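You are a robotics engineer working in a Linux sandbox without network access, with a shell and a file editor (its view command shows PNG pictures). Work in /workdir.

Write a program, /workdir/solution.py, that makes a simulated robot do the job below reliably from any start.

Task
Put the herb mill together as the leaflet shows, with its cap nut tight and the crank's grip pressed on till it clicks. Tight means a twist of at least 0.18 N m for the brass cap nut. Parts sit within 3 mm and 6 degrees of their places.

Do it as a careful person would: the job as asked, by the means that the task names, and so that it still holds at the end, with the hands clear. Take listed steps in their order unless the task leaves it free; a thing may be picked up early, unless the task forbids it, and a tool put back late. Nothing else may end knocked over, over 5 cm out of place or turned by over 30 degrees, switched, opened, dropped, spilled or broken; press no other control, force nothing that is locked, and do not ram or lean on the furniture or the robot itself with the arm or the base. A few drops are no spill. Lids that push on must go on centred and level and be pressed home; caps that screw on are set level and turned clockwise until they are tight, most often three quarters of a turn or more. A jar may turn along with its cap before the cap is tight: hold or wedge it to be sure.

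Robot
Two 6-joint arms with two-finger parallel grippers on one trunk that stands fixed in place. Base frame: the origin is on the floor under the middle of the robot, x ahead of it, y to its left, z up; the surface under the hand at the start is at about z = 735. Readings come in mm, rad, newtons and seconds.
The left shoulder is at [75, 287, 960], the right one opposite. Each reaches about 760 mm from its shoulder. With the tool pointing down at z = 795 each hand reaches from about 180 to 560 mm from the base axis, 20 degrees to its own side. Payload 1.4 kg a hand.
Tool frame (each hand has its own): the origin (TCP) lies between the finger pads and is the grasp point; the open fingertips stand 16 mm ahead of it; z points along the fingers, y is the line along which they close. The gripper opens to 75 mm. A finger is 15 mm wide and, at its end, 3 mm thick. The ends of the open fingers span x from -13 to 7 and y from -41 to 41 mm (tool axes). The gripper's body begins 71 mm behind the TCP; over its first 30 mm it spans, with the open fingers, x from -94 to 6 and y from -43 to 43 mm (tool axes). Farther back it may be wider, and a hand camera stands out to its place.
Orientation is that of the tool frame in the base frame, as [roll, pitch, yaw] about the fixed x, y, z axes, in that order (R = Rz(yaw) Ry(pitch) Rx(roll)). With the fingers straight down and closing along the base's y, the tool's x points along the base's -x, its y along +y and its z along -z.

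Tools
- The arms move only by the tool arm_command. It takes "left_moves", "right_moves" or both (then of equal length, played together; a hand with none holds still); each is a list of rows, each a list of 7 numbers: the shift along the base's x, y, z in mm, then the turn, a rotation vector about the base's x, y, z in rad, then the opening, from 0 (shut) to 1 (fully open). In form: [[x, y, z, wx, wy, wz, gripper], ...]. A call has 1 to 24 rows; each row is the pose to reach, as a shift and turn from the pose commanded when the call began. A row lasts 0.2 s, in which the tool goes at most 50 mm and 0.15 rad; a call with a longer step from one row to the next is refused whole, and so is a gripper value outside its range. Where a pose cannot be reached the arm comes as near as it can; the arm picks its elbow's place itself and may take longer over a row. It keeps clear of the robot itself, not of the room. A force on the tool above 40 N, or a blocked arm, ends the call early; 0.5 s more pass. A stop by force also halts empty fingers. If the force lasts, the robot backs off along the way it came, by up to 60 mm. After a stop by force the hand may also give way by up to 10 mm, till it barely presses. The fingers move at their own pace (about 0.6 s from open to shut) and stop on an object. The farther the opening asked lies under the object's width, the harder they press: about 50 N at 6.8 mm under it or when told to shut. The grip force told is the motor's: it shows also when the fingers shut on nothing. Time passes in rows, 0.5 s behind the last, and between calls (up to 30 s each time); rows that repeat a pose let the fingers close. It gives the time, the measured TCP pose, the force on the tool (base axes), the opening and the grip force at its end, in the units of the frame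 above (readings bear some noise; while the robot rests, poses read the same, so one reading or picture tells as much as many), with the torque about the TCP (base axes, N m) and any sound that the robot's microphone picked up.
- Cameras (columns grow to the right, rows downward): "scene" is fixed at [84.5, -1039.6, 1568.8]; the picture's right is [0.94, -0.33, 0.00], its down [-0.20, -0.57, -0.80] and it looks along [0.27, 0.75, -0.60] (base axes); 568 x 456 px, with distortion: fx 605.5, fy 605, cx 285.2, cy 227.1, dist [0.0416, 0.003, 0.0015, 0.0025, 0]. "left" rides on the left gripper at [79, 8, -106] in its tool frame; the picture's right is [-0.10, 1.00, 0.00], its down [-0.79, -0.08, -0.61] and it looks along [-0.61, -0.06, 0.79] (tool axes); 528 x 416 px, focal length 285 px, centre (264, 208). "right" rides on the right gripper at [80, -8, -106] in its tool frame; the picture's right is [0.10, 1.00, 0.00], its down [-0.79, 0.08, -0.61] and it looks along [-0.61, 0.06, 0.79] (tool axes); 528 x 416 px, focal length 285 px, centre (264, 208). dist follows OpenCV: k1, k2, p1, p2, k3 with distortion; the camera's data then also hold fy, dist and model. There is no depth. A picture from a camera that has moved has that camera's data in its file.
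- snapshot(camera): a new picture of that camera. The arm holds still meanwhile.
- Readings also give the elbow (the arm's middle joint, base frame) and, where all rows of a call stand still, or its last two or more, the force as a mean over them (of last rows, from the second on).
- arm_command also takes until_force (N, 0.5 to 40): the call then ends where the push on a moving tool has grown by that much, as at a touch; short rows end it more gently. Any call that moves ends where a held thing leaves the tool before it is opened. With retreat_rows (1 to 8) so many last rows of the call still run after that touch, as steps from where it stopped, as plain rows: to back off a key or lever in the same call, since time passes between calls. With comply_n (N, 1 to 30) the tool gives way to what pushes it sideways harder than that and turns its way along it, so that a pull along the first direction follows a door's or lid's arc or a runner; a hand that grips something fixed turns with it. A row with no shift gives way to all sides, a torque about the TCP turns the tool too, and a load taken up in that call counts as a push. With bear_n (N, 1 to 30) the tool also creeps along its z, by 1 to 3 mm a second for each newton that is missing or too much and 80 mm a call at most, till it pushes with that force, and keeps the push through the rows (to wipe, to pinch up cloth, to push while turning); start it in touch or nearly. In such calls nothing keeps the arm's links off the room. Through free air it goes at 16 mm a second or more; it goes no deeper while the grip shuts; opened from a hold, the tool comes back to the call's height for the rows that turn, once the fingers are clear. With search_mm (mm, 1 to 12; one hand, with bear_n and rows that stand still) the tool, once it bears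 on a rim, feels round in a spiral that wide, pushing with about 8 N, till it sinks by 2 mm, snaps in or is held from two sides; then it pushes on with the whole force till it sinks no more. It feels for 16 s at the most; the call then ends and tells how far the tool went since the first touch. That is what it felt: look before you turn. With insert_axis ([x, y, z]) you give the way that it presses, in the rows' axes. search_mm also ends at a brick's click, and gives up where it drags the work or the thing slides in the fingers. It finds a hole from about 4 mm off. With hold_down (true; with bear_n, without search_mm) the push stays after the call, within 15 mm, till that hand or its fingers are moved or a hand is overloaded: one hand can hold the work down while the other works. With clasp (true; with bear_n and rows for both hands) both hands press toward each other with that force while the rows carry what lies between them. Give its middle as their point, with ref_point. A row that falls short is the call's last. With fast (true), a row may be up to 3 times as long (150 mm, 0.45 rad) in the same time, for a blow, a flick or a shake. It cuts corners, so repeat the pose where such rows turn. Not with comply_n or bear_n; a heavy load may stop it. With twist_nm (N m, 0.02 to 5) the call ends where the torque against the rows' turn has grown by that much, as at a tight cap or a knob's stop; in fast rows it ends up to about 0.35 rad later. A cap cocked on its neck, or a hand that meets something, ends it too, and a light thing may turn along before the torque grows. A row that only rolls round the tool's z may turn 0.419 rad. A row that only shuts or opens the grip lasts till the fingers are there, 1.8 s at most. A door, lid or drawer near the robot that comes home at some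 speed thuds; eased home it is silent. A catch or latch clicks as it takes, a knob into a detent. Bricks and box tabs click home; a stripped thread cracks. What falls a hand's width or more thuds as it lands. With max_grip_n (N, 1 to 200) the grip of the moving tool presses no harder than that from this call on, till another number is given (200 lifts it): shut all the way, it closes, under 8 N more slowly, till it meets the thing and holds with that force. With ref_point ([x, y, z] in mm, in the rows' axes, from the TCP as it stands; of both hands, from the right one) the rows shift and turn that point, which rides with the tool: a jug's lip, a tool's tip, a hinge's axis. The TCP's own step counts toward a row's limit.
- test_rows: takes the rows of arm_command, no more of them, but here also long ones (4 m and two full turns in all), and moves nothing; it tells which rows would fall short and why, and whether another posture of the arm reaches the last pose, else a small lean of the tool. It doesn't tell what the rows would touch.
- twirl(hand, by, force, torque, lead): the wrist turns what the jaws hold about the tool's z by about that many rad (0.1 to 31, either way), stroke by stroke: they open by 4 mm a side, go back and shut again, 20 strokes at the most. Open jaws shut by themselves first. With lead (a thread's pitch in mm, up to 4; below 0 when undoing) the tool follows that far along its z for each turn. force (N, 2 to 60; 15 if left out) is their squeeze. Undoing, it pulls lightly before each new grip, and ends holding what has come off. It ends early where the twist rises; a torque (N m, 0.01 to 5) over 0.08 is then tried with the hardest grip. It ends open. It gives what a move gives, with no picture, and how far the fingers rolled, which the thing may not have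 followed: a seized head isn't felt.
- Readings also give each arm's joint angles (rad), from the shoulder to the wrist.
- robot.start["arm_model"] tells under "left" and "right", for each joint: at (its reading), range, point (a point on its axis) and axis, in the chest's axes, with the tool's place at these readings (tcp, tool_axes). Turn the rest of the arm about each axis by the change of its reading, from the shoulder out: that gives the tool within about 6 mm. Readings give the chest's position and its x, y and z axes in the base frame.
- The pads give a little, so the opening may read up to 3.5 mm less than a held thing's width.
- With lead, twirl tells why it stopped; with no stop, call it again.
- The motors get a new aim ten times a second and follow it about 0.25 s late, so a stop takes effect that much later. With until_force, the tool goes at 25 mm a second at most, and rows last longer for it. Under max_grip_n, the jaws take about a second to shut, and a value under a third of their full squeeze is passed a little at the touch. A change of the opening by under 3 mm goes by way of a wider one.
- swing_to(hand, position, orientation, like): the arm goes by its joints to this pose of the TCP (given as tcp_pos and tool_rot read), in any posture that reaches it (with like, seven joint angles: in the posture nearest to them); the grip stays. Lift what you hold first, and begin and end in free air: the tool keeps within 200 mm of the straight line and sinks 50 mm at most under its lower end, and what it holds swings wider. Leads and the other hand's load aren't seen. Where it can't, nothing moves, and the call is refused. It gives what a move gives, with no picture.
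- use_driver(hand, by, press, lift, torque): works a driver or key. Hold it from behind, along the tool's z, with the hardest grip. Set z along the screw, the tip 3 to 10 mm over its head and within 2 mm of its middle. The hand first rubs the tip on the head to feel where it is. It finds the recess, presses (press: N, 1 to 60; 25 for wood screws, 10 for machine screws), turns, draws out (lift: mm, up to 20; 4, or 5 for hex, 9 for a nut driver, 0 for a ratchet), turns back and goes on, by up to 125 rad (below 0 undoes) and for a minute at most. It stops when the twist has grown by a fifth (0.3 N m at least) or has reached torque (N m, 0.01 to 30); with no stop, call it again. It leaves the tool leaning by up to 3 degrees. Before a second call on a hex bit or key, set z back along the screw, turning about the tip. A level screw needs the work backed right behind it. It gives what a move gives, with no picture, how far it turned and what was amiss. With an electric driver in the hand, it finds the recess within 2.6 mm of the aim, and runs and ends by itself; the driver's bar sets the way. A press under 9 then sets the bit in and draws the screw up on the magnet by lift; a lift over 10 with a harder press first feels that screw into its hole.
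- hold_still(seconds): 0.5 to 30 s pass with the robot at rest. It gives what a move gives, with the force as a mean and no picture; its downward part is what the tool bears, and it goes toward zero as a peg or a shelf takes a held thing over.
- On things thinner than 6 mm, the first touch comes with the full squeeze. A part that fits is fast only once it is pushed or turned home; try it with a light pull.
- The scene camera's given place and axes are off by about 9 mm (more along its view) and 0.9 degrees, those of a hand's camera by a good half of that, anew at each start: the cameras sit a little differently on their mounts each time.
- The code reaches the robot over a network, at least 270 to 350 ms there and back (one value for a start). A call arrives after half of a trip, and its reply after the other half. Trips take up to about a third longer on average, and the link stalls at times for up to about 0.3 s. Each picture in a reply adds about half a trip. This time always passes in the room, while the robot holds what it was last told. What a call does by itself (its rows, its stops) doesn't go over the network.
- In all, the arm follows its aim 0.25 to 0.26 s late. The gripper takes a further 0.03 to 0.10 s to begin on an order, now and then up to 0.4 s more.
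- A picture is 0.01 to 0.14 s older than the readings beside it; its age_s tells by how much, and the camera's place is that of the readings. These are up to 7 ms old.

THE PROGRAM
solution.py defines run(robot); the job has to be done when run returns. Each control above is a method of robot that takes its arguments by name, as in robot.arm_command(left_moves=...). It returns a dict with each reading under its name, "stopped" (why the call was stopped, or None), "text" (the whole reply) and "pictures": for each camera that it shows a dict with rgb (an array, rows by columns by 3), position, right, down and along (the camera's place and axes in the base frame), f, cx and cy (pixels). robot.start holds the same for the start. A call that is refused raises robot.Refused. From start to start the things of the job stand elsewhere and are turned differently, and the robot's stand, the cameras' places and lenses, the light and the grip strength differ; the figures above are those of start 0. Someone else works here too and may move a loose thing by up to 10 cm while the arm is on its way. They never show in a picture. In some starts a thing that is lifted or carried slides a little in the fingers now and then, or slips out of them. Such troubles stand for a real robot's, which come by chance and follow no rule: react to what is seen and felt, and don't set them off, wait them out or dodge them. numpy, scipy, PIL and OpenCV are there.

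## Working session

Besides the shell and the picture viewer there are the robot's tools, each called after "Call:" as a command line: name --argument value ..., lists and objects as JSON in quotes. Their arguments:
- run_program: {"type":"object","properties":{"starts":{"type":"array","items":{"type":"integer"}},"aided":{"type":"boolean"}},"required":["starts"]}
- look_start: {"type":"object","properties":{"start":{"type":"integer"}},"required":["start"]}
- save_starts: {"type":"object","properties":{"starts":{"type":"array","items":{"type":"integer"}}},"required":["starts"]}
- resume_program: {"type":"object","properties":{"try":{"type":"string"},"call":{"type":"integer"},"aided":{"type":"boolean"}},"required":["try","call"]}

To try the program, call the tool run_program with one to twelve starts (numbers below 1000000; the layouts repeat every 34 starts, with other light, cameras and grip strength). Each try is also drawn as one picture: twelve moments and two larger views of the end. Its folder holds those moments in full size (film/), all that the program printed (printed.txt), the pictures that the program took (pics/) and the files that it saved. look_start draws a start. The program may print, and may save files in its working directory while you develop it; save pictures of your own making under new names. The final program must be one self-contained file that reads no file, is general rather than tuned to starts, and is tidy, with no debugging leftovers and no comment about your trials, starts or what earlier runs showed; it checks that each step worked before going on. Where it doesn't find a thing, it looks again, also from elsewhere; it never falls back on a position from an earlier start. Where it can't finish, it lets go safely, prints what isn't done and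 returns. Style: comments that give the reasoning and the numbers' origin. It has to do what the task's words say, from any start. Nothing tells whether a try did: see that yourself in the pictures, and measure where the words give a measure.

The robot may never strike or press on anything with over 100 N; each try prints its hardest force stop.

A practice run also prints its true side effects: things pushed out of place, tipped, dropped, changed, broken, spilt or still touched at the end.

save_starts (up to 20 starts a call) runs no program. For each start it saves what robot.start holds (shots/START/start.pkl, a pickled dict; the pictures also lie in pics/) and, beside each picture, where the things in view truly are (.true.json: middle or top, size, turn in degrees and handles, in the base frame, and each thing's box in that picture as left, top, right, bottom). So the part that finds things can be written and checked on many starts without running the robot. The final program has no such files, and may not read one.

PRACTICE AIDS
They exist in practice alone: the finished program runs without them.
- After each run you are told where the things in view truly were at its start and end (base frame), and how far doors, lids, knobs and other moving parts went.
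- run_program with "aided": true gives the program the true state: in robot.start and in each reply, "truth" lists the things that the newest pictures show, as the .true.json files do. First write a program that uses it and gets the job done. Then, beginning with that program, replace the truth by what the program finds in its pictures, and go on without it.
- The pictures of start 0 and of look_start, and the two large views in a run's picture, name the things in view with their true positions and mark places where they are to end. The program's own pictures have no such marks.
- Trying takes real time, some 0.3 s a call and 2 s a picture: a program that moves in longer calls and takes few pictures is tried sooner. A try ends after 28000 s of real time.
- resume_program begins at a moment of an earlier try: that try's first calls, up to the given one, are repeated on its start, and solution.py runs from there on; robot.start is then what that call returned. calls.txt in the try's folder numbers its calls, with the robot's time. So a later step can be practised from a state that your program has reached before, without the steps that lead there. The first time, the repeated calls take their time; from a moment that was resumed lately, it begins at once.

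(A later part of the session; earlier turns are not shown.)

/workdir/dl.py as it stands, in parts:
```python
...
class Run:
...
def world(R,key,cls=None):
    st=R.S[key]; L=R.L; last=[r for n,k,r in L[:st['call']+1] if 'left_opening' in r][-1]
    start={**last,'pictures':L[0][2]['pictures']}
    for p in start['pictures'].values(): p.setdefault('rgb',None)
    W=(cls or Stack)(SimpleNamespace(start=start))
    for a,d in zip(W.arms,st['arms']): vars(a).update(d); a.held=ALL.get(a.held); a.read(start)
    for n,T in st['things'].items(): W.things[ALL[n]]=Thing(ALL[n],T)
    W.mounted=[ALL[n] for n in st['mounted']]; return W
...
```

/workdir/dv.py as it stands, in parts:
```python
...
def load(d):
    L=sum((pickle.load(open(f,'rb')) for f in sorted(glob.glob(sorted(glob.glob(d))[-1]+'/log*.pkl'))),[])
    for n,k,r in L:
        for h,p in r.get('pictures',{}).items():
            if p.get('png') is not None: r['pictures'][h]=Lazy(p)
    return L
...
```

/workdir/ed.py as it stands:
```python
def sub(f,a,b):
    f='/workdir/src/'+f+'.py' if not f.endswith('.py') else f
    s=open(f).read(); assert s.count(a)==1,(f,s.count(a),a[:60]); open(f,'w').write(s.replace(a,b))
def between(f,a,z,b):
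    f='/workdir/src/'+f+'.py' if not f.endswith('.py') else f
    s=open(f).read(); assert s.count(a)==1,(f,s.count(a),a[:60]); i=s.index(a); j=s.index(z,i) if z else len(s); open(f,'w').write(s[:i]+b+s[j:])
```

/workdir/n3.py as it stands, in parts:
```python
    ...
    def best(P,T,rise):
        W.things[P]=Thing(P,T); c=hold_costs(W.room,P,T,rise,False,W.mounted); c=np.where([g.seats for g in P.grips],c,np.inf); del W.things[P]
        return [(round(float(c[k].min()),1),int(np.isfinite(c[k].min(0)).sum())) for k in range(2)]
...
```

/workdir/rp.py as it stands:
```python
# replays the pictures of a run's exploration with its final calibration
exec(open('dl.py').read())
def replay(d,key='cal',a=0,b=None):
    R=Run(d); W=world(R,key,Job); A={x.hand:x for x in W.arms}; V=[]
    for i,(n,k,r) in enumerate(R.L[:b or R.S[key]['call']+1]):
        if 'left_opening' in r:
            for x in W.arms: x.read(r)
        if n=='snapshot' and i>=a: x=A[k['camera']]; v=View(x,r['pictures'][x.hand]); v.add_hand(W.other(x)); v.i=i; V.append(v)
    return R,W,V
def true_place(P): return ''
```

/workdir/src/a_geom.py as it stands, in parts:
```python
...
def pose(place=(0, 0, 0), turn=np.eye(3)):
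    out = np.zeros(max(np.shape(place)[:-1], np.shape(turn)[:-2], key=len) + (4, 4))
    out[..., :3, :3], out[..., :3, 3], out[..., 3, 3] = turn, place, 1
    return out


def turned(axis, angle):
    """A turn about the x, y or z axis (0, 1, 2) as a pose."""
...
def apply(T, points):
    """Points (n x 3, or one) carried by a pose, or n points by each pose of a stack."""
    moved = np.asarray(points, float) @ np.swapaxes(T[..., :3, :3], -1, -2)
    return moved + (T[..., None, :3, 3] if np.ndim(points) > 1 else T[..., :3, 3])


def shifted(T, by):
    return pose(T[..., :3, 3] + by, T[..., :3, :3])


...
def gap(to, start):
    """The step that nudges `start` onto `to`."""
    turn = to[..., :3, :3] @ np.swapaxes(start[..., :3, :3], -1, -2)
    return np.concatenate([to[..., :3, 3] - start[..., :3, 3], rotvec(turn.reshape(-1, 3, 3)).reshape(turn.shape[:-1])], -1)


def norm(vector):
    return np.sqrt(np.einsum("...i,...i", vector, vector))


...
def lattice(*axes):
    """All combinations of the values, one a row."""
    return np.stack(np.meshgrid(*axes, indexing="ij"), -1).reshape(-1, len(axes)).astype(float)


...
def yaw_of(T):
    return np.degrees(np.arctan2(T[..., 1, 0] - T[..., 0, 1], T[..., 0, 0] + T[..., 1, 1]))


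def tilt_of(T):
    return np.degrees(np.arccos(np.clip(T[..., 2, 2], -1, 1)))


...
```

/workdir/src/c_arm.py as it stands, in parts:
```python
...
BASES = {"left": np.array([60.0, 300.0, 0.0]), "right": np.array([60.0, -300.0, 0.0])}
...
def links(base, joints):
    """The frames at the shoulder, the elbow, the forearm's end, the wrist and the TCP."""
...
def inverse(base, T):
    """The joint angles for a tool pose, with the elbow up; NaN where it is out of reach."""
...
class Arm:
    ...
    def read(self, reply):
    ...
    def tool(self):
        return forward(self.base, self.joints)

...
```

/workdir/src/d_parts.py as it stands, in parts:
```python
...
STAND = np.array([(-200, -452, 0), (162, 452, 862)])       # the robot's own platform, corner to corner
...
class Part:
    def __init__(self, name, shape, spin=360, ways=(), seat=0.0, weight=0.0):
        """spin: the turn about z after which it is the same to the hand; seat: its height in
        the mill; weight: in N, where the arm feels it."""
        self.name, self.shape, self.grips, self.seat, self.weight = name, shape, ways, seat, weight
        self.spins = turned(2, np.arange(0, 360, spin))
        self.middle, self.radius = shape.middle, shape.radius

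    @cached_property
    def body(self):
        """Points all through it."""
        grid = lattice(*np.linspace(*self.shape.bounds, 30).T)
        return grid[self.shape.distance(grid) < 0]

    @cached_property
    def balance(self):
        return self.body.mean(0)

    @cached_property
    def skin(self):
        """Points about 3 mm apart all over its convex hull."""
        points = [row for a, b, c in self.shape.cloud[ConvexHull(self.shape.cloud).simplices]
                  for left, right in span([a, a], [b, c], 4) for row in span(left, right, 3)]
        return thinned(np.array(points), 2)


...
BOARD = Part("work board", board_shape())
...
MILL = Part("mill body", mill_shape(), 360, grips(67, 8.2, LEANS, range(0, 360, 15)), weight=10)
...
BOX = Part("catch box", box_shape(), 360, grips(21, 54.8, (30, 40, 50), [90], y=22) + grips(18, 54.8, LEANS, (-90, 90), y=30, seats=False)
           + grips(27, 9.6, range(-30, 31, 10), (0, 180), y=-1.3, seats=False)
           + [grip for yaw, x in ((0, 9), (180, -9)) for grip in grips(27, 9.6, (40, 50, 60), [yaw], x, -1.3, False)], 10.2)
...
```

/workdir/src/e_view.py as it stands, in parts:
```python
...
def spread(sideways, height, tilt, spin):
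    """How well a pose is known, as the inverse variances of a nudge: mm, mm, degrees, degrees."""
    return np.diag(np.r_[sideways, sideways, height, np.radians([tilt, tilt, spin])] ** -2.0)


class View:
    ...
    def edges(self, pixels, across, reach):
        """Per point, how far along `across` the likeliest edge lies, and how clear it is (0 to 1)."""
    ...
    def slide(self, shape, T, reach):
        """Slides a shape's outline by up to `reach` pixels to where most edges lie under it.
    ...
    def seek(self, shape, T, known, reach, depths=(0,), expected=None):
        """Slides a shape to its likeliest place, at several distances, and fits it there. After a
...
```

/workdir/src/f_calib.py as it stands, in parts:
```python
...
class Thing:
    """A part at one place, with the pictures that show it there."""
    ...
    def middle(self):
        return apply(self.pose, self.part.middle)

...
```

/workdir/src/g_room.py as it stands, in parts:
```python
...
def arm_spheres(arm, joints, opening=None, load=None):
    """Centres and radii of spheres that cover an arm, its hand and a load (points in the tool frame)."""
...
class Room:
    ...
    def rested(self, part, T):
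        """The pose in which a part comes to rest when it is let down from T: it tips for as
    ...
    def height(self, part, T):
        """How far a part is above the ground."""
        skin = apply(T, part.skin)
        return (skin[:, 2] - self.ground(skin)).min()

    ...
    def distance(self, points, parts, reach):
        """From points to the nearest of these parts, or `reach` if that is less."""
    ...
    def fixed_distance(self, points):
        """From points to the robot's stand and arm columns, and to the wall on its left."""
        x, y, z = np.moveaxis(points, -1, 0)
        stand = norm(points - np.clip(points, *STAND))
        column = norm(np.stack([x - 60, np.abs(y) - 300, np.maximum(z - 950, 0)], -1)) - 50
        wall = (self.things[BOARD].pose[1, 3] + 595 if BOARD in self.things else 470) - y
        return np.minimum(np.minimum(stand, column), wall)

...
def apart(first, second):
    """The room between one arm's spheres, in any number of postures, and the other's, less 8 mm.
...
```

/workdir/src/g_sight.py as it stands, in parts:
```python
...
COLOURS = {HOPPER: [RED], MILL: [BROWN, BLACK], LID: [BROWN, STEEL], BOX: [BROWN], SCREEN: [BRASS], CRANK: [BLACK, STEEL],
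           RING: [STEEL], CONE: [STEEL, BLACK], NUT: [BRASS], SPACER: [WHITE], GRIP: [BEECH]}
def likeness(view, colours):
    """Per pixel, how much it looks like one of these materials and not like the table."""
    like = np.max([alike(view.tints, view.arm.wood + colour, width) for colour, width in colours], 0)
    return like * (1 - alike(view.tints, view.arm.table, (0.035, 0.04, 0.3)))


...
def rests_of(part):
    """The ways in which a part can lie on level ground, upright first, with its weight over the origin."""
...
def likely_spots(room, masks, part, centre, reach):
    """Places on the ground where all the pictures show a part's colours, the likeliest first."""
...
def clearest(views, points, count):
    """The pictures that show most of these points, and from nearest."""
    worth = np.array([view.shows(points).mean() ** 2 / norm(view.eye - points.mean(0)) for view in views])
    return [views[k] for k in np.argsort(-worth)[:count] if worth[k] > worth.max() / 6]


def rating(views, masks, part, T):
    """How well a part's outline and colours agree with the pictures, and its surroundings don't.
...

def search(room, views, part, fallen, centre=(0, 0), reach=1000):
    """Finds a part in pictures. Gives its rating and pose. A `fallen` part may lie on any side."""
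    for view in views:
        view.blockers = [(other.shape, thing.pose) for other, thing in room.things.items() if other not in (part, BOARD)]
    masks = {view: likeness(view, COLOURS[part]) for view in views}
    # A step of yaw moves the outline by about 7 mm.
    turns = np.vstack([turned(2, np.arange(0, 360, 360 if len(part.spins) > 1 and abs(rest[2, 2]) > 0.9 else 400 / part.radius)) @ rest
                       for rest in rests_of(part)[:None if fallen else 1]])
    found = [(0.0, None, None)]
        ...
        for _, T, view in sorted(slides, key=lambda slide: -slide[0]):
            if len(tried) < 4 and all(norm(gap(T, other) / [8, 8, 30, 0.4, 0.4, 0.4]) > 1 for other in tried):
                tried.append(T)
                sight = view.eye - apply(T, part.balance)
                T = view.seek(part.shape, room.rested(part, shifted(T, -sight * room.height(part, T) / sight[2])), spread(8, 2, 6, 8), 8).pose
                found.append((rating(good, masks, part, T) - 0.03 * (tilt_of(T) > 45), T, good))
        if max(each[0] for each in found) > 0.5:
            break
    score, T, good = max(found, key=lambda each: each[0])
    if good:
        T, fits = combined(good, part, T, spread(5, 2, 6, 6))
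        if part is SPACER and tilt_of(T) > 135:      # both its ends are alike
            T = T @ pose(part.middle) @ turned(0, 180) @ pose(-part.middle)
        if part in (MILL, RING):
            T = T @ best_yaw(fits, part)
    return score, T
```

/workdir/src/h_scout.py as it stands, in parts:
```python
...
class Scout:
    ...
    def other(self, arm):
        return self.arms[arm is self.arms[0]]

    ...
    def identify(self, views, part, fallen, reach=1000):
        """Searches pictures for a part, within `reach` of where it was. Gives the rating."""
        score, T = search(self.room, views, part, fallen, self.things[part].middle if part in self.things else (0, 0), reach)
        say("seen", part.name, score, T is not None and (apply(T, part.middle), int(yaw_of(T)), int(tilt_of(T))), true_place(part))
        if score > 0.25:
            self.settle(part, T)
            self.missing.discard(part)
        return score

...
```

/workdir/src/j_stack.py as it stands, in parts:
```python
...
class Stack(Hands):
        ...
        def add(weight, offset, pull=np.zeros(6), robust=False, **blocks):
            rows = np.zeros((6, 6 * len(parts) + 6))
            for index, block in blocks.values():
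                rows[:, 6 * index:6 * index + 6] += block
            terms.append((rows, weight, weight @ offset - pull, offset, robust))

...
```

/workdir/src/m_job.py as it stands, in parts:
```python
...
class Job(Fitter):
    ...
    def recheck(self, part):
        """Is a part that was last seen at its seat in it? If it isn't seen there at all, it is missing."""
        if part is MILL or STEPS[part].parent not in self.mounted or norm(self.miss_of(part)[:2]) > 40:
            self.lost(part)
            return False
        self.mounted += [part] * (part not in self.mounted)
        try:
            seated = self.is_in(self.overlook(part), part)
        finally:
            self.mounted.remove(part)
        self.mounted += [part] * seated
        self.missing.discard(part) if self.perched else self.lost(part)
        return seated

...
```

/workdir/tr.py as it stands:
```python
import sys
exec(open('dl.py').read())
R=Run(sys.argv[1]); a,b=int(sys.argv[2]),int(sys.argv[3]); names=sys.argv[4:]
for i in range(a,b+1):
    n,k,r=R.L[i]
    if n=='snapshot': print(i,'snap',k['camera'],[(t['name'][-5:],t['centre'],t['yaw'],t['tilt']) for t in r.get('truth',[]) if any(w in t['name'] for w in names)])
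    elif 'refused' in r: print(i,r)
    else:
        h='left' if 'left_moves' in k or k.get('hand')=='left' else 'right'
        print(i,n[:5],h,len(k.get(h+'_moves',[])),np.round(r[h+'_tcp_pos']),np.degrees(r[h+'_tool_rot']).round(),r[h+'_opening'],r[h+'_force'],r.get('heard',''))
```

```bash
cd /workdir; export OPENBLAS_NUM_THREADS=1; sed -n '60,80p' dl.py; python3 - <<'E'
from ed import *
sub('e_view','''    @cached_property
    def hulls(self):''','''    def shrunk(self, factor):
        """The same picture with fewer pixels, in which a rough guess of an outline still finds its edges."""
        small = copy.copy(self)
        small.rgb = small.image = cv2.resize(self.image, None, fx=1 / factor, fy=1 / factor, interpolation=cv2.INTER_AREA)
        small.focal, small.centre = self.focal / factor, self.centre / factor
        vars(small).pop("edge_maps", None)
        return small

    @cached_property
    def hulls(self):''')
between('g_sight','def search(room','    score, T, good = max(found','''def guesses(room, views, part, turns, spot):
    """A few poses near a spot in which a part's outline fits two pictures best."""
    slides, tried = [], []
    for view in views:
        size = part.radius * view.focal / norm(view.eye - spot)       # in pixels
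        factor = 4 if size > 130 else 2 if size > 65 else 1
        small = view.shrunk(factor) if factor > 1 else view
        slides += [(*small.slide(part.shape, shifted(turn, spot), int(6 + 0.35 * size / factor)), small) for turn in turns]
    for _, T, view in sorted(slides, key=lambda slide: -slide[0]):
        if len(tried) < 4 and all(norm(gap(T, other) / [8, 8, 30, 0.4, 0.4, 0.4]) > 1 for other in tried):
            tried.append(T)
            sight = view.eye - apply(T, part.balance)
            yield view.seek(part.shape, room.rested(part, shifted(T, -sight * room.height(part, T) / sight[2])), spread(8, 2, 6, 8), 8).pose


def search(room, views, part, fallen, reach=1000):
    """Finds a part in pictures, where it was last seen or within `reach` of there. Gives its rating
    and pose. A `fallen` part may lie on any side."""
    for view in views:
        view.blockers = [(other.shape, thing.pose) for other, thing in room.things.items() if other not in (part, BOARD)]
    masks = {view: likeness(view, COLOURS[part]) for view in views}
    # A step of yaw moves the outline by about 7 mm.
    turns = np.vstack([turned(2, np.arange(0, 360, 360 if len(part.spins) > 1 and abs(rest[2, 2]) > 0.9 else 400 / part.radius)) @ rest
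                       for rest in rests_of(part)[:None if fallen else 1]])
    found, last = [(0.0, None, None)], room.things.get(part)
    if last and (good := clearest(views, apply(last.pose, part.body[::len(part.body) // 20]), 5)):
        T = good[0].seek(part.shape, last.pose, spread(8, 2, 3, 8), 20).pose
        found.append((rating(good, masks, part, T), T, good))
    for spot in likely_spots(room, masks, part, last.middle if last else (0, 0), reach):
        if max(each[0] for each in found) > (0.5 if len(found) > 2 or part is MILL else 0.65):
            break
        good = clearest(views, spot + 0.6 * part.radius * lattice((-1, 0, 1), (-1, 0, 1), (0.1, 0.7)), 5)
        found += [(rating(good, masks, part, T) - 0.03 * (tilt_of(T) > 45), T, good) for T in guesses(room, good[:2], part, turns, spot)]
''')
sub('h_scout','''search(self.room, views, part, fallen, self.things[part].middle if part in self.things else (0, 0), reach)''','''search(self.room, views, part, fallen, reach)''')
E
cat > d2.py <<'E'
exec(open('rp.py').read())
def say(*a): pass
def note(*a): pass
for run,cases in (('runs/042_start0',[(125,130),(130,140),(140,174),(174,208),(208,221),(330,335),(335,345)]),('runs/042_start14',[(109,118),(109,122),(122,156),(370,378),(378,388),(388,401)])):
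    R,W,V=replay(run,'putting the brass screen in place',100)
    T0=W.things[MILL].pose
    for a,b in cases:
        vs=[v for v in V if a<v.i<=b]; out=[]
        for prior in (0,1):
            W.things.pop(MILL,None)
            if prior: W.things[MILL]=Thing(MILL,X)
            t=time.time(); r,X=search(W.room,vs,MILL,b not in (130,335,378))
            out.append((round(float(r),2),X[:3,3].round(),int(yaw_of(X)),round(time.time()-t,1)))
        print(a,b,len(vs),*out)
E
python3 d2.py
```

```text
    for p in start['pictures'].values(): p.setdefault('rgb',None)
    W=(cls or Stack)(SimpleNamespace(start=start))
    for a,d in zip(W.arms,st['arms']): vars(a).update(d); a.held=ALL.get(a.held); a.read(start)
    for n,T in st['things'].items(): W.things[ALL[n]]=Thing(ALL[n],T)
    W.mounted=[ALL[n] for n in st['mounted']]; return W
def say(*a): print(*a)
def note(*a): pass
np.set_printoptions(precision=1, suppress=True, linewidth=200)
125 130 2 (0.69, array([397., 146., 744.]), -118, 2.6) (0.7, array([397., 146., 744.]), -118, 0.9)
130 140 5 (0.8, array([397., 148., 742.]), -118, 5.0) (0.78, array([398., 148., 742.]), -118, 1.3)
140 174 16 (0.88, array([396., 149., 743.]), -118, 4.7) (0.88, array([396., 149., 743.]), -118, 1.3)
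174 208 16 (0.8, array([396., 149., 744.]), -118, 4.8) (0.81, array([396., 148., 743.]), -118, 1.3)
208 221 5 (0.85, array([396., 150., 743.]), -118, 3.1) (0.83, array([396., 150., 743.]), -118, 1.3)
330 335 2 (0.62, array([397., 146., 744.]), -120, 2.1) (0.77, array([397., 146., 744.]), -120, 0.6)
335 345 5 (0.75, array([397., 147., 743.]), -120, 4.4) (0.74, array([397., 147., 743.]), -120, 1.4)
109 118 3 (0.75, array([399., 120., 745.]), -84, 2.4) (0.75, array([399., 120., 745.]), -84, 0.8)
109 122 5 (0.48, array([400., 120., 745.]), -83, 29.9) (0.76, array([400., 120., 745.]), -84, 1.4)
122 156 16 (0.93, array([398., 119., 744.]), -84, 2.8) (0.99, array([398., 119., 745.]), -84, 1.3)
370 378 2 (0.83, array([399., 136., 746.]), -134, 1.7) (0.85, array([399., 136., 746.]), -134, 0.5)
378 388 5 (0.77, array([400., 134., 744.]), -134, 3.3) (0.77, array([400., 134., 744.]), -134, 1.4)
388 401 5 (0.89, array([399., 135., 744.]), -134, 3.2) (0.92, array([399., 135., 744.]), -134, 1.3)
```

```bash
cd /workdir; export OPENBLAS_NUM_THREADS=1; python3 - <<'E'
from ed import *
sub('g_sight','''        if max(each[0] for each in found) > (0.5 if len(found) > 2 or part is MILL else 0.65):''','''        if max(each[0] for each in found) > 0.5 and (len(found) > 2 or part is MILL):''')
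sub('m_job','self.mounted += [part] * seated','self.mounted += [part] * bool(seated)')
E
python3 tr.py runs/042_start13 144 153 mill | cut -c1-200; python3 tr.py runs/042_start14 1366 1373 box | cut -c1-200; python3 tr.py runs/042_start7 1150 1157 box | cut -c1-200; python3 - <<'E'
exec(open('/workdir/dl.py').read())
for s in (0,14,13,7):
    R=Run(f'runs/042_start{s}'); last={}
    for i,(n,k,r) in enumerate(R.L):
        for t in r.get('truth',[]):
            if t['name'] in('mill work board','mill body'):
                p=np.array(t['centre'][:2]+[t['yaw']]); q=last.get(t['name'])
                if q is None or np.abs(p-q).max()>2.5: print(s,i,t['name'][-5:],p,end=' | '); last[t['name']]=p
    print()
E
```

```text
144 arm_c right 2 [ 592. -120.  828.] [ 177.   28. -160.] 7.3 [-6.4, -1.5, 0.5] 
145 arm_c right 10 [ 591. -121.  862.] [ 178.   27. -160.] 7.3 [10.4, 4.2, -14.2] 
146 snap right [(' body', [592.0, -124.0, 813.0], 23.0, 3), ('board', [461.0, -34.0, 745.0], -90.0, 0), ('aflet', [863.0, 15.0, 868.0], -92.0, 0)]
147 arm_c right 16 [418. 120. 864.] [ 178.   30. -153.] 7.3 [3.6, 5.6, -12.7] 
148 snap right [(' body', [423.0, 115.0, 812.0], 30.0, 1), ('board', [461.0, -34.0, 745.0], -90.0, 0), ('aflet', [863.0, 15.0, 868.0], -92.0, 0)]
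149 arm_c right 6 [424. 115. 854.] [ 178.   30. -153.] 7.3 [0.2, 0.9, -12.0] 
150 arm_c right 14 [421. 116. 834.] [ 178.   30. -153.] 7.3 [-0.6, -0.1, -0.5] 
151 arm_c right 1 [421. 117. 834.] [ 178.   30. -153.] 7.3 [-1.4, -2.7, -1.4] 
152 arm_c right 2 [423. 117. 835.] [ 178.   30. -153.] 19.1 [0.5, -0.4, -0.4] 
153 arm_c right 11 [429. 122. 906.] [ 177.   32. -154.] 19.1 [-0.2, -1.8, -2.6] 
1366 snap right [('h box', [630.0, -113.0, 783.0], -178.0, 11)]
1367 arm_c right 13 [406. -62. 810.] [180.  49. 149.] 10.0 [2.3, 2.5, -1.8] 
1368 snap right [('h box', [388.0, -83.0, 789.0], 148.0, 1)]
1369 arm_c right 8 [410. -62. 802.] [177.  50. 147.] 10.0 [0.1, 0.6, 2.6] 
1370 arm_c right 16 [417. -54. 797.] [171.  51. 142.] 9.9 [-1.5, -1.8, 4.6] 
1371 arm_c right 4 [419. -52. 799.] [170.  51. 142.] 9.9 [-1.2, -1.9, -1.4] 
1372 arm_c right 2 [418. -52. 799.] [170.  51. 142.] 22.1 [-0.4, -2.4, -0.9] 
1373 arm_c right 8 [417. -56. 840.] [172.  51. 143.] 22.1 [0.9, -0.9, -3.1] 
1150 snap right [('h box', [223.0, -208.0, 764.0], -166.0, 1)]
1151 arm_c right 2 [ 215. -171.  788.] [ 179.   -9. -164.] 10.1 [-0.4, -0.2, 0.8] 
1152 arm_c right 7 [ 216. -171.  814.] [ 179.   -9. -164.] 0.0 [-0.1, -0.4, -2.6] 
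1153 arm_c left 2 [ 196.  314. 1002.] [ 180.   -3. -178.] 74.6 [0.8, -0.2, 0.0] 
1154 arm_c right 2 [ 216. -171.  814.] [ 179.   -9. -164.] 36.0 [0.1, -0.2, -0.4] 
1155 arm_c right 8 [ 214. -173.  836.] [ 179.   -9. -164.] 36.0 [-0.4, 0.4, -1.7] 
1156 arm_c right 18 [ 184. -131.  933.] [-179.  -24.  -72.] 75.0 [-0.7, -3.2, -0.6] 
1157 snap right [('h box', [227.0, -211.0, 763.0], -162.0, 0)]
0 0  body [ 507. -101. -160.] | 0 0 board [368. -54. -90.] | 0 117  body [ 501. -103. -159.] | 0 119  body [ 386.  142. -119.] | 0 121  body [ 391.  146. -119.] | 0 122  body [ 394.  147. -119.] | 0 323  body [ 389.  148. -119.] | 0 327  body [ 393.  148. -120.] | 0 1195  body [ 405.  135. -120.] | 0 1195 board [379. -65. -90.] | 
14 0  body [409.  32.   0.] | 14 0 board [461.  16. -90.] | 14 107  body [413.  30.   0.] | 14 109  body [411. 109. -86.] | 14 366  body [416. 103. -86.] | 14 368  body [ 412.  124. -137.] | 14 412  body [ 411.  120. -136.] | 14 414  body [ 412.  124. -137.] | 14 1434 board [463.  13. -90.] | 14 1435  body [ 419.  107. -134.] | 14 1435 board [469.  -1. -90.] | 
13 0  body [ 628. -119.   28.] | 13 0 board [461. -34. -90.] | 13 111  body [ 594. -122.   25.] | 13 147  body [423. 115.  30.] | 13 149  body [429. 111.  30.] | 13 165  body [430. 114.  30.] | 13 167  body [379. 152. -68.] | 13 168  body [ 392.  157. -137.] | 
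7 0  body [ 470. -112. -151.] | 7 0 board [362. -93. -90.] | 7 140  body [ 468. -108. -151.] | 7 142  body [ 391.  121. -118.] | 7 147  body [ 394.  120. -118.] | 
```

```bash
cd /workdir; export OPENBLAS_NUM_THREADS=1; cat > d3.py <<'E'
exec(open('/workdir/dl.py').read())
np.set_printoptions(precision=2)
def why(W,arm,J,opening=None,load=None,lim=25):
    c,r=arm_spheres(arm,J,opening,load); o=W.other(arm)
    d={p.name:(W.room.distance(c,[p],150)-r) for p in W.things}; d['fixed']=W.room.fixed_distance(c)-r
    d['stand']=norm(c-np.clip(c,*STAND))-r
    return {k:(round(float(v.min()),1),int(v.argmin()),len(v)) for k,v in d.items() if v.min()<lim}, round(float(apart((c,r),arm_spheres(o,o.joints))))
if __name__=='__main__':
  for s,calls in ((14,(1367,1369,1370,1371)),(0,(1154,1157,1160,1163,1167,1204)),(7,(1211,1214,1217))):
    R=Run(f'runs/042_start{s}'); W=world(R,'putting the catch box in place',Job); W.things.pop(BOX)
    for i in calls:
        n,k,r=R.L[i]
        if n=='snapshot': r=[x[2] for x in R.L[:i] if 'left_opening' in x[2]][-1]
        for a in W.arms: a.read(r)
        a=W.arms[s==14]; print(s,i,a.motor,a.tool[:3,3].round(),why(W,a,a.joints), [x for x in r if 'reach' in x][:1] and 1)
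        if s!=14: print('   ',[l[:3,3].round().tolist() for l in links(a.base,a.joints)[1:4]])
E
python3 d3.py; python3 -c "
exec(open('/workdir/dl.py').read())
R=Run('runs/042_start14'); print(R.L[1370][2]['text'][:600])"
```

```text
14 1367 [0.83 0.61 1.86 0.44 0.84 1.26] [401. -46. 813.] ({}, 202) []
14 1369 [0.83 0.62 1.88 0.36 0.85 1.26] [405. -46. 805.] ({}, 206) []
14 1370 [0.83 0.63 1.91 0.26 0.85 1.26] [411. -38. 800.] ({}, 210) []
14 1371 [0.83 0.63 1.9  0.26 0.85 1.26] [413. -36. 802.] ({}, 209) []
0 1154 [-0.38 -0.04  2.68  0.07 -0.01 -0.13] [286. 208. 803.] ({'fixed': (-22.9, 675, 676), 'stand': (-22.9, 675, 676)}, 95) []
    [[67.0, 297.0, 1224.0], [226.0, 234.0, 1039.0], [256.0, 222.0, 972.0]]
0 1157 [-0.38 -0.04  2.68  0.07 -0.01 -0.13] [286. 208. 803.] ({'fixed': (-22.9, 675, 676), 'stand': (-22.9, 675, 676)}, 95) 1
    [[67.0, 297.0, 1224.0], [226.0, 234.0, 1039.0], [256.0, 222.0, 972.0]]
0 1160 [-0.41  0.03  2.65  0.03 -0.04 -0.17] [297. 200. 797.] ({'red hopper': (15.1, 262, 676), 'hopper lid': (12.9, 262, 676), 'fixed': (-15.4, 675, 676), 'stand': (-15.4, 675, 676)}, 86) 1
    [[84.0, 290.0, 1224.0], [234.0, 225.0, 1032.0], [264.0, 212.0, 966.0]]
0 1163 [-0.43  0.05  2.64  0.01 -0.06 -0.19] [300. 194. 796.] ({'red hopper': (12.3, 262, 676), 'hopper lid': (10.1, 262, 676), 'crank': (22.9, 305, 676), 'mill body': (23.4, 182, 676), 'fixed': (-13.0, 675, 676), 'stand': (-13.0, 675, 676)}, 80) 1
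    [[89.0, 287.0, 1224.0], [236.0, 219.0, 1030.0], [266.0, 206.0, 964.0]]
0 1167 [-0.39  0.05  2.65  0.02 -0.01 -0.12] [294. 200. 792.] ({'red hopper': (14.0, 271, 676), 'hopper lid': (11.9, 271, 676), 'fixed': (-14.6, 675, 676), 'stand': (-14.6, 675, 676)}, 85) 1
    [[90.0, 288.0, 1224.0], [237.0, 226.0, 1028.0], [266.0, 214.0, 962.0]]
0 1204 [-0.29 -0.39  2.64  0.5   0.11  0.13] [252. 231. 859.] ({'fixed': (6.1, 675, 676)}, 92) 1
    [[-17.0, 324.0, 1204.0], [201.0, 257.0, 1097.0], [229.0, 249.0, 1029.0]]
7 1211 [-0.53  0.03  2.6   0.09 -0.08 -0.18] [286. 167. 804.] ({'fixed': (-21.2, 675, 676), 'stand': (-21.2, 675, 676)}, 86) []
    [[82.0, 287.0, 1224.0], [229.0, 197.0, 1040.0], [257.0, 180.0, 973.0]]
7 1214 [-0.53  0.04  2.61  0.07 -0.08 -0.18] [288. 166. 802.] ({'hopper lid': (23.8, 271, 676), 'fixed': (-22.0, 675, 676), 'stand': (-22.0, 675, 676)}, 86) 1
    [[84.0, 286.0, 1224.0], [229.0, 197.0, 1038.0], [257.0, 180.0, 971.0]]
7 1217 [-0.52  0.12  2.57  0.03 -0.08 -0.18] [301. 159. 794.] ({'work board': (20.9, 369, 676), 'red hopper': (10.4, 262, 676), 'mill body': (23.3, 182, 676), 'hopper lid': (8.1, 262, 676), 'crank': (21.0, 305, 676), 'fixed': (-10.0, 675, 676), 'stand': (-10.0, 675, 676)}, 81) []
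    [[102.0, 274.0, 1222.0], [241.0, 191.0, 1029.0], [269.0, 174.0, 963.0]]
t: 2995.1
left_tcp_pos: [215.2, 305.0, 992.3]
left_tool_rot: [-3.14, 0.033, 3.068]
left_force: [-1.0, 1.1, -0.6]
left_moment: [-0.02, -0.03, 0.0]
left_opening: 74.9
left_gripper_force: 0.1
left_joint angles: [-0.012, -0.309, 0.0, 2.032, 1.386, 1.566, -0.086]
left_elbow: [-3.4, 301.2, 1211.5]
right_tcp_pos: [417.3, -53.9, 797.0]
right_tool_rot: [2.984, 0.885, 2.484]
right_force: [-1.5, -1.8, 4.6]
right_moment: [0.29, -0.27, -0.01]
right_opening: 9.9
right_gripper_force: 57.6
right_joint angles: [0.827, 0.632, 0.0, 1.908, 0.264, 2.417, 1.258]
right_elbow: [179.0, -169.8, 1173.4]
right joints all
```

```bash
cd /workdir; export OPENBLAS_NUM_THREADS=1; cat > d4.py <<'E'
__name__='x'
exec(open('/workdir/d3.py').read())
R=Run(f'runs/042_start14'); W=world(R,'putting the catch box in place',Job); W.things.pop(BOX)
print({p.name:t.middle.round() for p,t in W.things.items()})
a=W.arms[1]; a.read(R.L[1370][2]); print([l[:3,3].round().tolist() for l in links(a.base,a.joints)]); print(why(W,a,a.joints,lim=70)); print(arm_spheres(a,a.joints)[0][:11].round())
print([l for l in R.L[1370][2]['text'].split('\n') if 'leant' in l])
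for i in (1368,1376): print([(t['name'],t['centre'],t['yaw'],t['tilt']) for t in R.L[i][2].get('truth',[])])
E
python3 d4.py
```

```text
{'work board': array([450.,  27., 746.]), 'leaflet': array([835.,  42., 867.]), 'red hopper': array([401., 136., 847.]), 'hopper lid': array([400., 135., 880.]), 'brass screen': array([400., 137., 809.]), 'crank': array([376., 111., 919.]), 'ring burr': array([400., 136., 820.]), 'cone burr': array([400., 135., 872.]), 'brass cap nut': array([400., 134., 926.]), 'white spacer': array([400., 135., 899.]), 'mill body': array([399., 137., 786.]), 'crank grip': array([350.,  84., 930.])}
[[73.0, -285.0, 960.0], [174.0, -165.0, 1173.0], [295.0, -21.0, 1005.0], [311.0, -2.0, 935.0], [411.0, -38.0, 800.0]]
({'work board': (26.1, 675, 676), 'red hopper': (59.1, 667, 676), 'hopper lid': (61.6, 660, 676), 'crank': (32.2, 9, 676), 'ring burr': (56.9, 653, 676), 'mill body': (36.8, 667, 676), 'crank grip': (30.5, 9, 676), 'fixed': (50.2, 0, 676)}, 210)
[[ 123. -226. 1065.]
 [ 148. -195. 1119.]
 [ 174. -165. 1173.]
 [ 206. -127. 1207.]
 [ 223. -106. 1166.]
 [ 241.  -85. 1126.]
 [ 259.  -64. 1086.]
 [ 277.  -42. 1045.]
 [ 295.  -21. 1005.]
 [ 311.   -2.  935.]
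 [ 340.  -25.  983.]]
['the right forearm leant on something, up to 10 N']
[('mill body', [412.0, 125.0, 786.0], -135.0, 0), ('brass screen', [412.0, 126.0, 809.0], -148.0, 0), ('ring burr', [412.0, 125.0, 820.0], 44.0, 0), ('cone burr', [411.0, 124.0, 872.0], -54.0, 2), ('red hopper', [412.0, 124.0, 848.0], 135.0, 0), ('hopper lid', [411.0, 124.0, 879.0], -130.0, 0), ('white spacer', [411.0, 123.0, 899.0], -21.0, 0), ('crank', [386.0, 100.0, 919.0], -137.0, 2), ('catch box', [388.0, -83.0, 789.0], 148.0, 1), ('brass cap nut', [410.0, 123.0, 925.0], -19.0, 2), ('crank grip', [360.0, 76.0, 930.0], 103.0, 2), ('mill work board', [462.0, 17.0, 745.0], -90.0, 0)]
[('mill body', [412.0, 125.0, 786.0], -135.0, 0), ('brass screen', [412.0, 126.0, 809.0], -148.0, 0), ('ring burr', [412.0, 125.0, 820.0], 44.0, 0), ('cone burr', [411.0, 124.0, 872.0], -54.0, 2), ('red hopper', [412.0, 124.0, 848.0], 135.0, 0), ('hopper lid', [411.0, 124.0, 879.0], -130.0, 0), ('white spacer', [411.0, 123.0, 899.0], -21.0, 0), ('crank', [386.0, 101.0, 919.0], -138.0, 2), ('catch box', [403.0, -68.0, 763.0], 151.0, 0), ('brass cap nut', [410.0, 123.0, 925.0], -19.0, 2), ('crank grip', [359.0, 77.0, 930.0], 104.0, 2), ('mill work board', [462.0, 17.0, 745.0], -90.0, 0), ('mill leaflet', [863.0, -2.0, 868.0], -81.0, 0)]
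```

View /workdir/runs/042_start14/film.png

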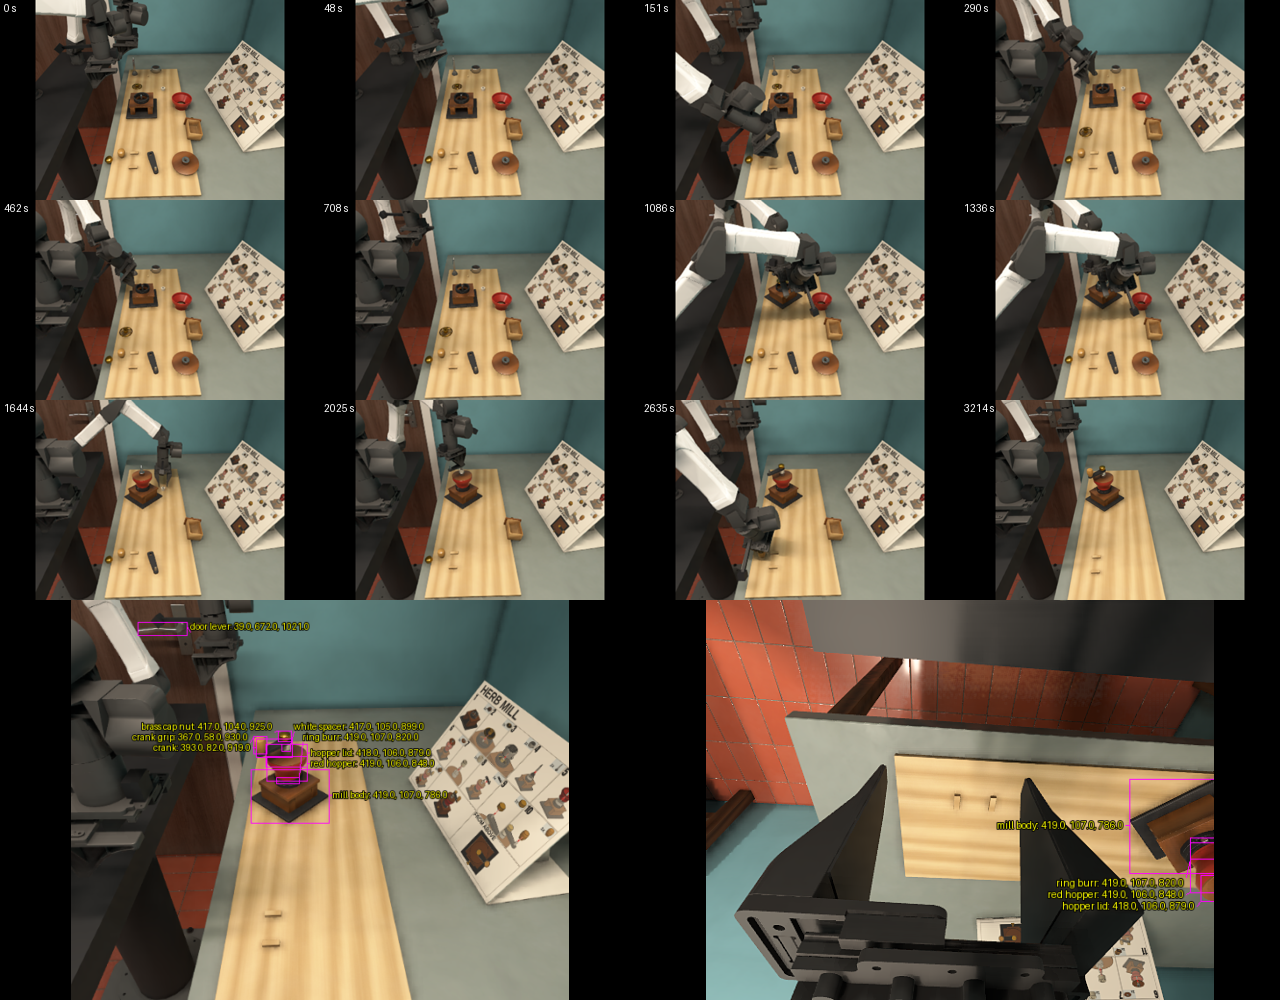

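```bash
cd /workdir; export OPENBLAS_NUM_THREADS=1; grep -l "leant" runs/*/say.txt runs/*/printed.txt 2>/dev/null | head; cat > d5.py <<'E'
exec(open('/workdir/dl.py').read())
rows=[]
for d in sorted(glob.glob('runs/04[02]_*')+glob.glob('runs/03[6-9]_*')):
    try: L=[x for f in sorted(glob.glob(d+'/log*.pkl')) for x in pickle.load(open(f,'rb'))]
    except Exception as e: continue
    for i,x in enumerate(L):
        if x is None: continue
        n,k,r=x
        for h in BASES:
            if h+'_moves' in k and h+'_tcp_pos' in r:
                T=pose(r[h+'_tcp_pos'],Rotation.from_euler('xyz',r[h+'_tool_rot']).as_matrix())
                rows.append((apply(T,(86,0,-112))[2],d[5:],i,h,T[:3,3].round(),round(180-tilt_of(T)),inverse(BASES[h],T).round(2),[a for a in r if 'leant' in a]))
rows.sort(key=lambda r:r[0]); seen=set()
np.set_printoptions(precision=2)
for r in rows:
    if (r[1],r[2]//30) not in seen and len(seen)<12 or r[-1]: seen.add((r[1],r[2]//30)); print(round(r[0]),*r[1:])
E
python3 d5.py
```

```text
runs/042_start14/say.txt
runs/009_start26/printed.txt
766 040_start11 623 right [ 353. -503.  766.] 52 [-0.9   0.59  2.16  0.24 -0.9  -1.4 ] []
782 040_start22 476 right [ 556. -244.  748.] 39 [0.26 1.11 1.11 0.84 0.68 1.25] []
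782 042_start0 1196 left [304. 216. 775.] 50 [0.06 0.32 2.56 0.19 0.86 1.57] []
783 040_start11 321 right [ 451. -422.  775.] 49 [-0.09  0.57  2.15 -0.09  0.73  0.91] []
783 040_start17 553 right [ 658. -208.  758.] 42 [ 0.09  1.12  1.12  0.22 -0.31 -0.37] []
785 040_start19 547 right [480. -59. 778.] 50 [ 0.51  0.65  2.1  -0.48  0.    0.12] []
785 040_start21 1028 left [309. 194. 781.] 51 [-0.02  0.39  2.41  0.37  0.88  1.55] []
786 040_start5 611 right [ 582. -315.  760.] 42 [0.08 0.89 1.55 0.16 0.52 0.72] []
788 040_start7 951 left [318. 170. 781.] 51 [-0.1   0.49  2.25  0.48  0.89  1.35] []
788 040_start16 355 right [604. -86. 753.] 38 [ 0.31  1.11  1.13  0.31 -0.33 -0.39] []
791 040_start12 178 left [293. 395. 764.] 42 [ 0.07  0.39  2.43  0.36 -0.73 -1.46] []
793 042_start13 827 right [ 694. -258.  767.] 42 [0.1  1.24 0.86 0.34 0.23 0.32] []
800 042_start14 1370 right [417. -54. 797.] 51 [0.83 0.63 1.91 0.26 0.85 1.26] ['the right forearm leant on something, up to 10 N']
802 042_start14 1371 right [419. -52. 799.] 51 [0.83 0.63 1.9  0.26 0.85 1.26] ['the right forearm leant on something, up to 9 N']
807 042_start14 1369 right [410. -62. 802.] 50 [0.83 0.62 1.88 0.36 0.85 1.26] ['the right forearm leant on something, up to 4 N']
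```

```bash
cd /workdir; wc -l src/*.py; cat mk.py; cat e18.py; cat dev_head.py; cat ed.py
```

```text
   117 src/a_geom.py
   181 src/b_shape.py
   278 src/c_arm.py
   141 src/d_parts.py
   194 src/e_view.py
    90 src/f_calib.py
   154 src/g_room.py
   212 src/g_sight.py
   125 src/h_plan.py
   177 src/h_scout.py
   178 src/i_hands.py
   301 src/j_stack.py
   230 src/k_nut.py
   152 src/m_job.py
  2530 total
import sys,glob,pickle,base64
src=''.join(open(f).read() for f in sorted(glob.glob('/workdir/src/*.py')))+open('/workdir/dev_head.py').read()
st='STATE = None\n'
if len(sys.argv)>2:
    d=sorted(glob.glob(sys.argv[2]))[-1]; S=pickle.load(open(d+'/notes.pkl','rb'))[1][sys.argv[3]]; L=pickle.load(open(d+'/log.pkl','rb'))
    last=[r for n,k,r in L[:S['call']+1] if 'left_opening' in r][-1]
    S['start']={**last,'pictures':{h:{k:v for k,v in p.items() if k!='rgb'} for h,p in L[0][2]['pictures'].items()}}
    S['call']+=S.get('offset',0)
    st=f'import base64\nSTATE = pickle.loads(base64.b64decode({base64.b64encode(pickle.dumps(S))!r}))\n'; print(d,'call',S['call'])
open('/workdir/solution.py','w').write(src+st+open(sys.argv[1]).read())
compile(open('/workdir/solution.py').read(),'s','exec')
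def run(robot):
    robot=Tap(robot); W=Job(robot)
    try:
        for name,action in W.steps():
            robot.keep(name,W); say('STEP',name)
            try: action()
            except Trouble as e:
                say('GAVE UP',name,e); W.clear_hands()
                if NUT not in W.mounted: break
        robot.keep('end',W)
        for a in W.arms: W.park(a)
        say('END',*[(P.name[-5:],true_miss(P)[1:]) for P in PARTS] if TAP.truth else [])
    except Exception: say('Error',traceback.format_exc()[-900:])
    robot.save()


import pickle, time, traceback
np.set_printoptions(precision=1, suppress=True, linewidth=200)
KNOWN = {'t', 'text', 'stopped', 'pictures', 'truth', 'taken'}
class Tap:
    def __init__(s, robot):
        global TAP
        TAP = s; s.t0 = time.time(); s.r = robot; s.start = STATE['start'] if STATE else robot.start; s.Refused = robot.Refused; s.log = [('start', {}, s.start)]
        s.truth = {t['name']: t for t in robot.start.get('truth', [])}; s.notes = []; s.lines = []; s.states = {}
    def __getattr__(s, name):
        def call(**k):
            try: r = getattr(s.r, name)(**k)
            except s.Refused as e:
                s.log.append((name, k, {'refused': str(e)})); say('REFUSED', name, e); raise
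            s.log.append((name, k, {**r, 'pictures': {h: {**p, 'rgb': None, 'png': cv2.imencode('.png', np.asarray(p['rgb']))[1]} for h, p in r.get('pictures', {}).items() if name == 'snapshot'}}))
            for t in r.get('truth', []): s.truth[t['name']] = t
            if len(s.log) % 200 == 0: s.flush()
            odd = [f'{a}: {b}' for a, b in r.items() if a not in KNOWN and not a.startswith(('left_', 'right_', 'chest', 'stops so', 'hardest')) and 'joints allow' not in a]
            if name != 'test_rows' and (r.get('stopped') or odd): say('  !!', name, r.get('stopped'), odd)
            return r
        return call
    done = 0
    def flush(s):
        pickle.dump(s.log[s.done:], open(f'log{s.done:05d}.pkl', 'wb')); s.log[s.done:] = [None] * (len(s.log) - s.done); s.done = len(s.log)
    def save(s):
        s.flush(); pickle.dump((s.notes, s.states), open('notes.pkl', 'wb'))
        open('say.txt', 'w').write('\n'.join(s.lines) + '\n')
    def keep(s, key, W):
        s.states[key] = dict(call=len(s.log) - 1, offset=STATE['call'] if STATE else 0, arms=[{k: (v.name if isinstance(v, Part) else v) for k, v in vars(a).items() if k not in ('robot', 'reply')} for a in W.arms],
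            things={p.name: t.pose for p, t in W.things.items()}, mounted=[p.name for p in W.mounted], truth=dict(s.truth))
    def restore(s, W, st):
        N = {p.name: p for p in globals().values() if isinstance(p, Part)}
        for a, d in zip(W.arms, st['arms']): vars(a).update(d); a.held = N.get(a.held); a.read(s.start)
        for n, T in st['things'].items(): W.things[N[n]] = Thing(N[n], T)
        W.mounted = [N[n] for n in st['mounted']]; s.truth = {**st['truth'], **s.truth}
def say(*a):
    TAP.lines.append(f"[{len(TAP.log) - 1} {time.time() - TAP.t0:.0f}/{time.process_time():.0f}] " + ' '.join(f'{x:.2f}' if isinstance(x, float) else str(x) for x in a))
def note(kind, view, part, T, fit):
    TAP.notes.append(dict(i=len(TAP.log) - 1, hand=view.arm.hand, part=part.name, T=T, pose=fit.pose, share=fit.share, length=fit.length, weight=fit.weight,
        camera=view.camera, tool=view.tool, errors=view.arm.errors, motor=view.motor, held=view.arm.held is part, mount=view.arm.mount, blockers=[([p.name for p in globals().values() if isinstance(p, Part) and p.shape is sh][0], B) for sh, B in view.blockers]))
D6=np.array([1,1,1,57.3,57.3,57.3])
def tpose(t,P): return at(*t['centre'],t['yaw'])@pose(-P.middle)
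def true_miss(P):
    if not TAP.truth: return ''
    t,m=TAP.truth[P.name],TAP.truth['mill body']; return 'TRUE',apply(turned(2,-m['yaw']),np.array(t['centre'])-m['centre'])+[0,0,MILL.middle[2]-P.middle[2]-P.seat],wrap(t['yaw']-m['yaw']),t['tilt']

def true_place(P):
    t=TAP.truth.get(P.name); return ('TRUE',t['centre'],t['yaw'],t['tilt']) if t else ''
def sub(f,a,b):
    f='/workdir/src/'+f+'.py' if not f.endswith('.py') else f
    s=open(f).read(); assert s.count(a)==1,(f,s.count(a),a[:60]); open(f,'w').write(s.replace(a,b))
def between(f,a,z,b):
    f='/workdir/src/'+f+'.py' if not f.endswith('.py') else f
    s=open(f).read(); assert s.count(a)==1,(f,s.count(a),a[:60]); i=s.index(a); j=s.index(z,i) if z else len(s); open(f,'w').write(s[:i]+b+s[j:])
```

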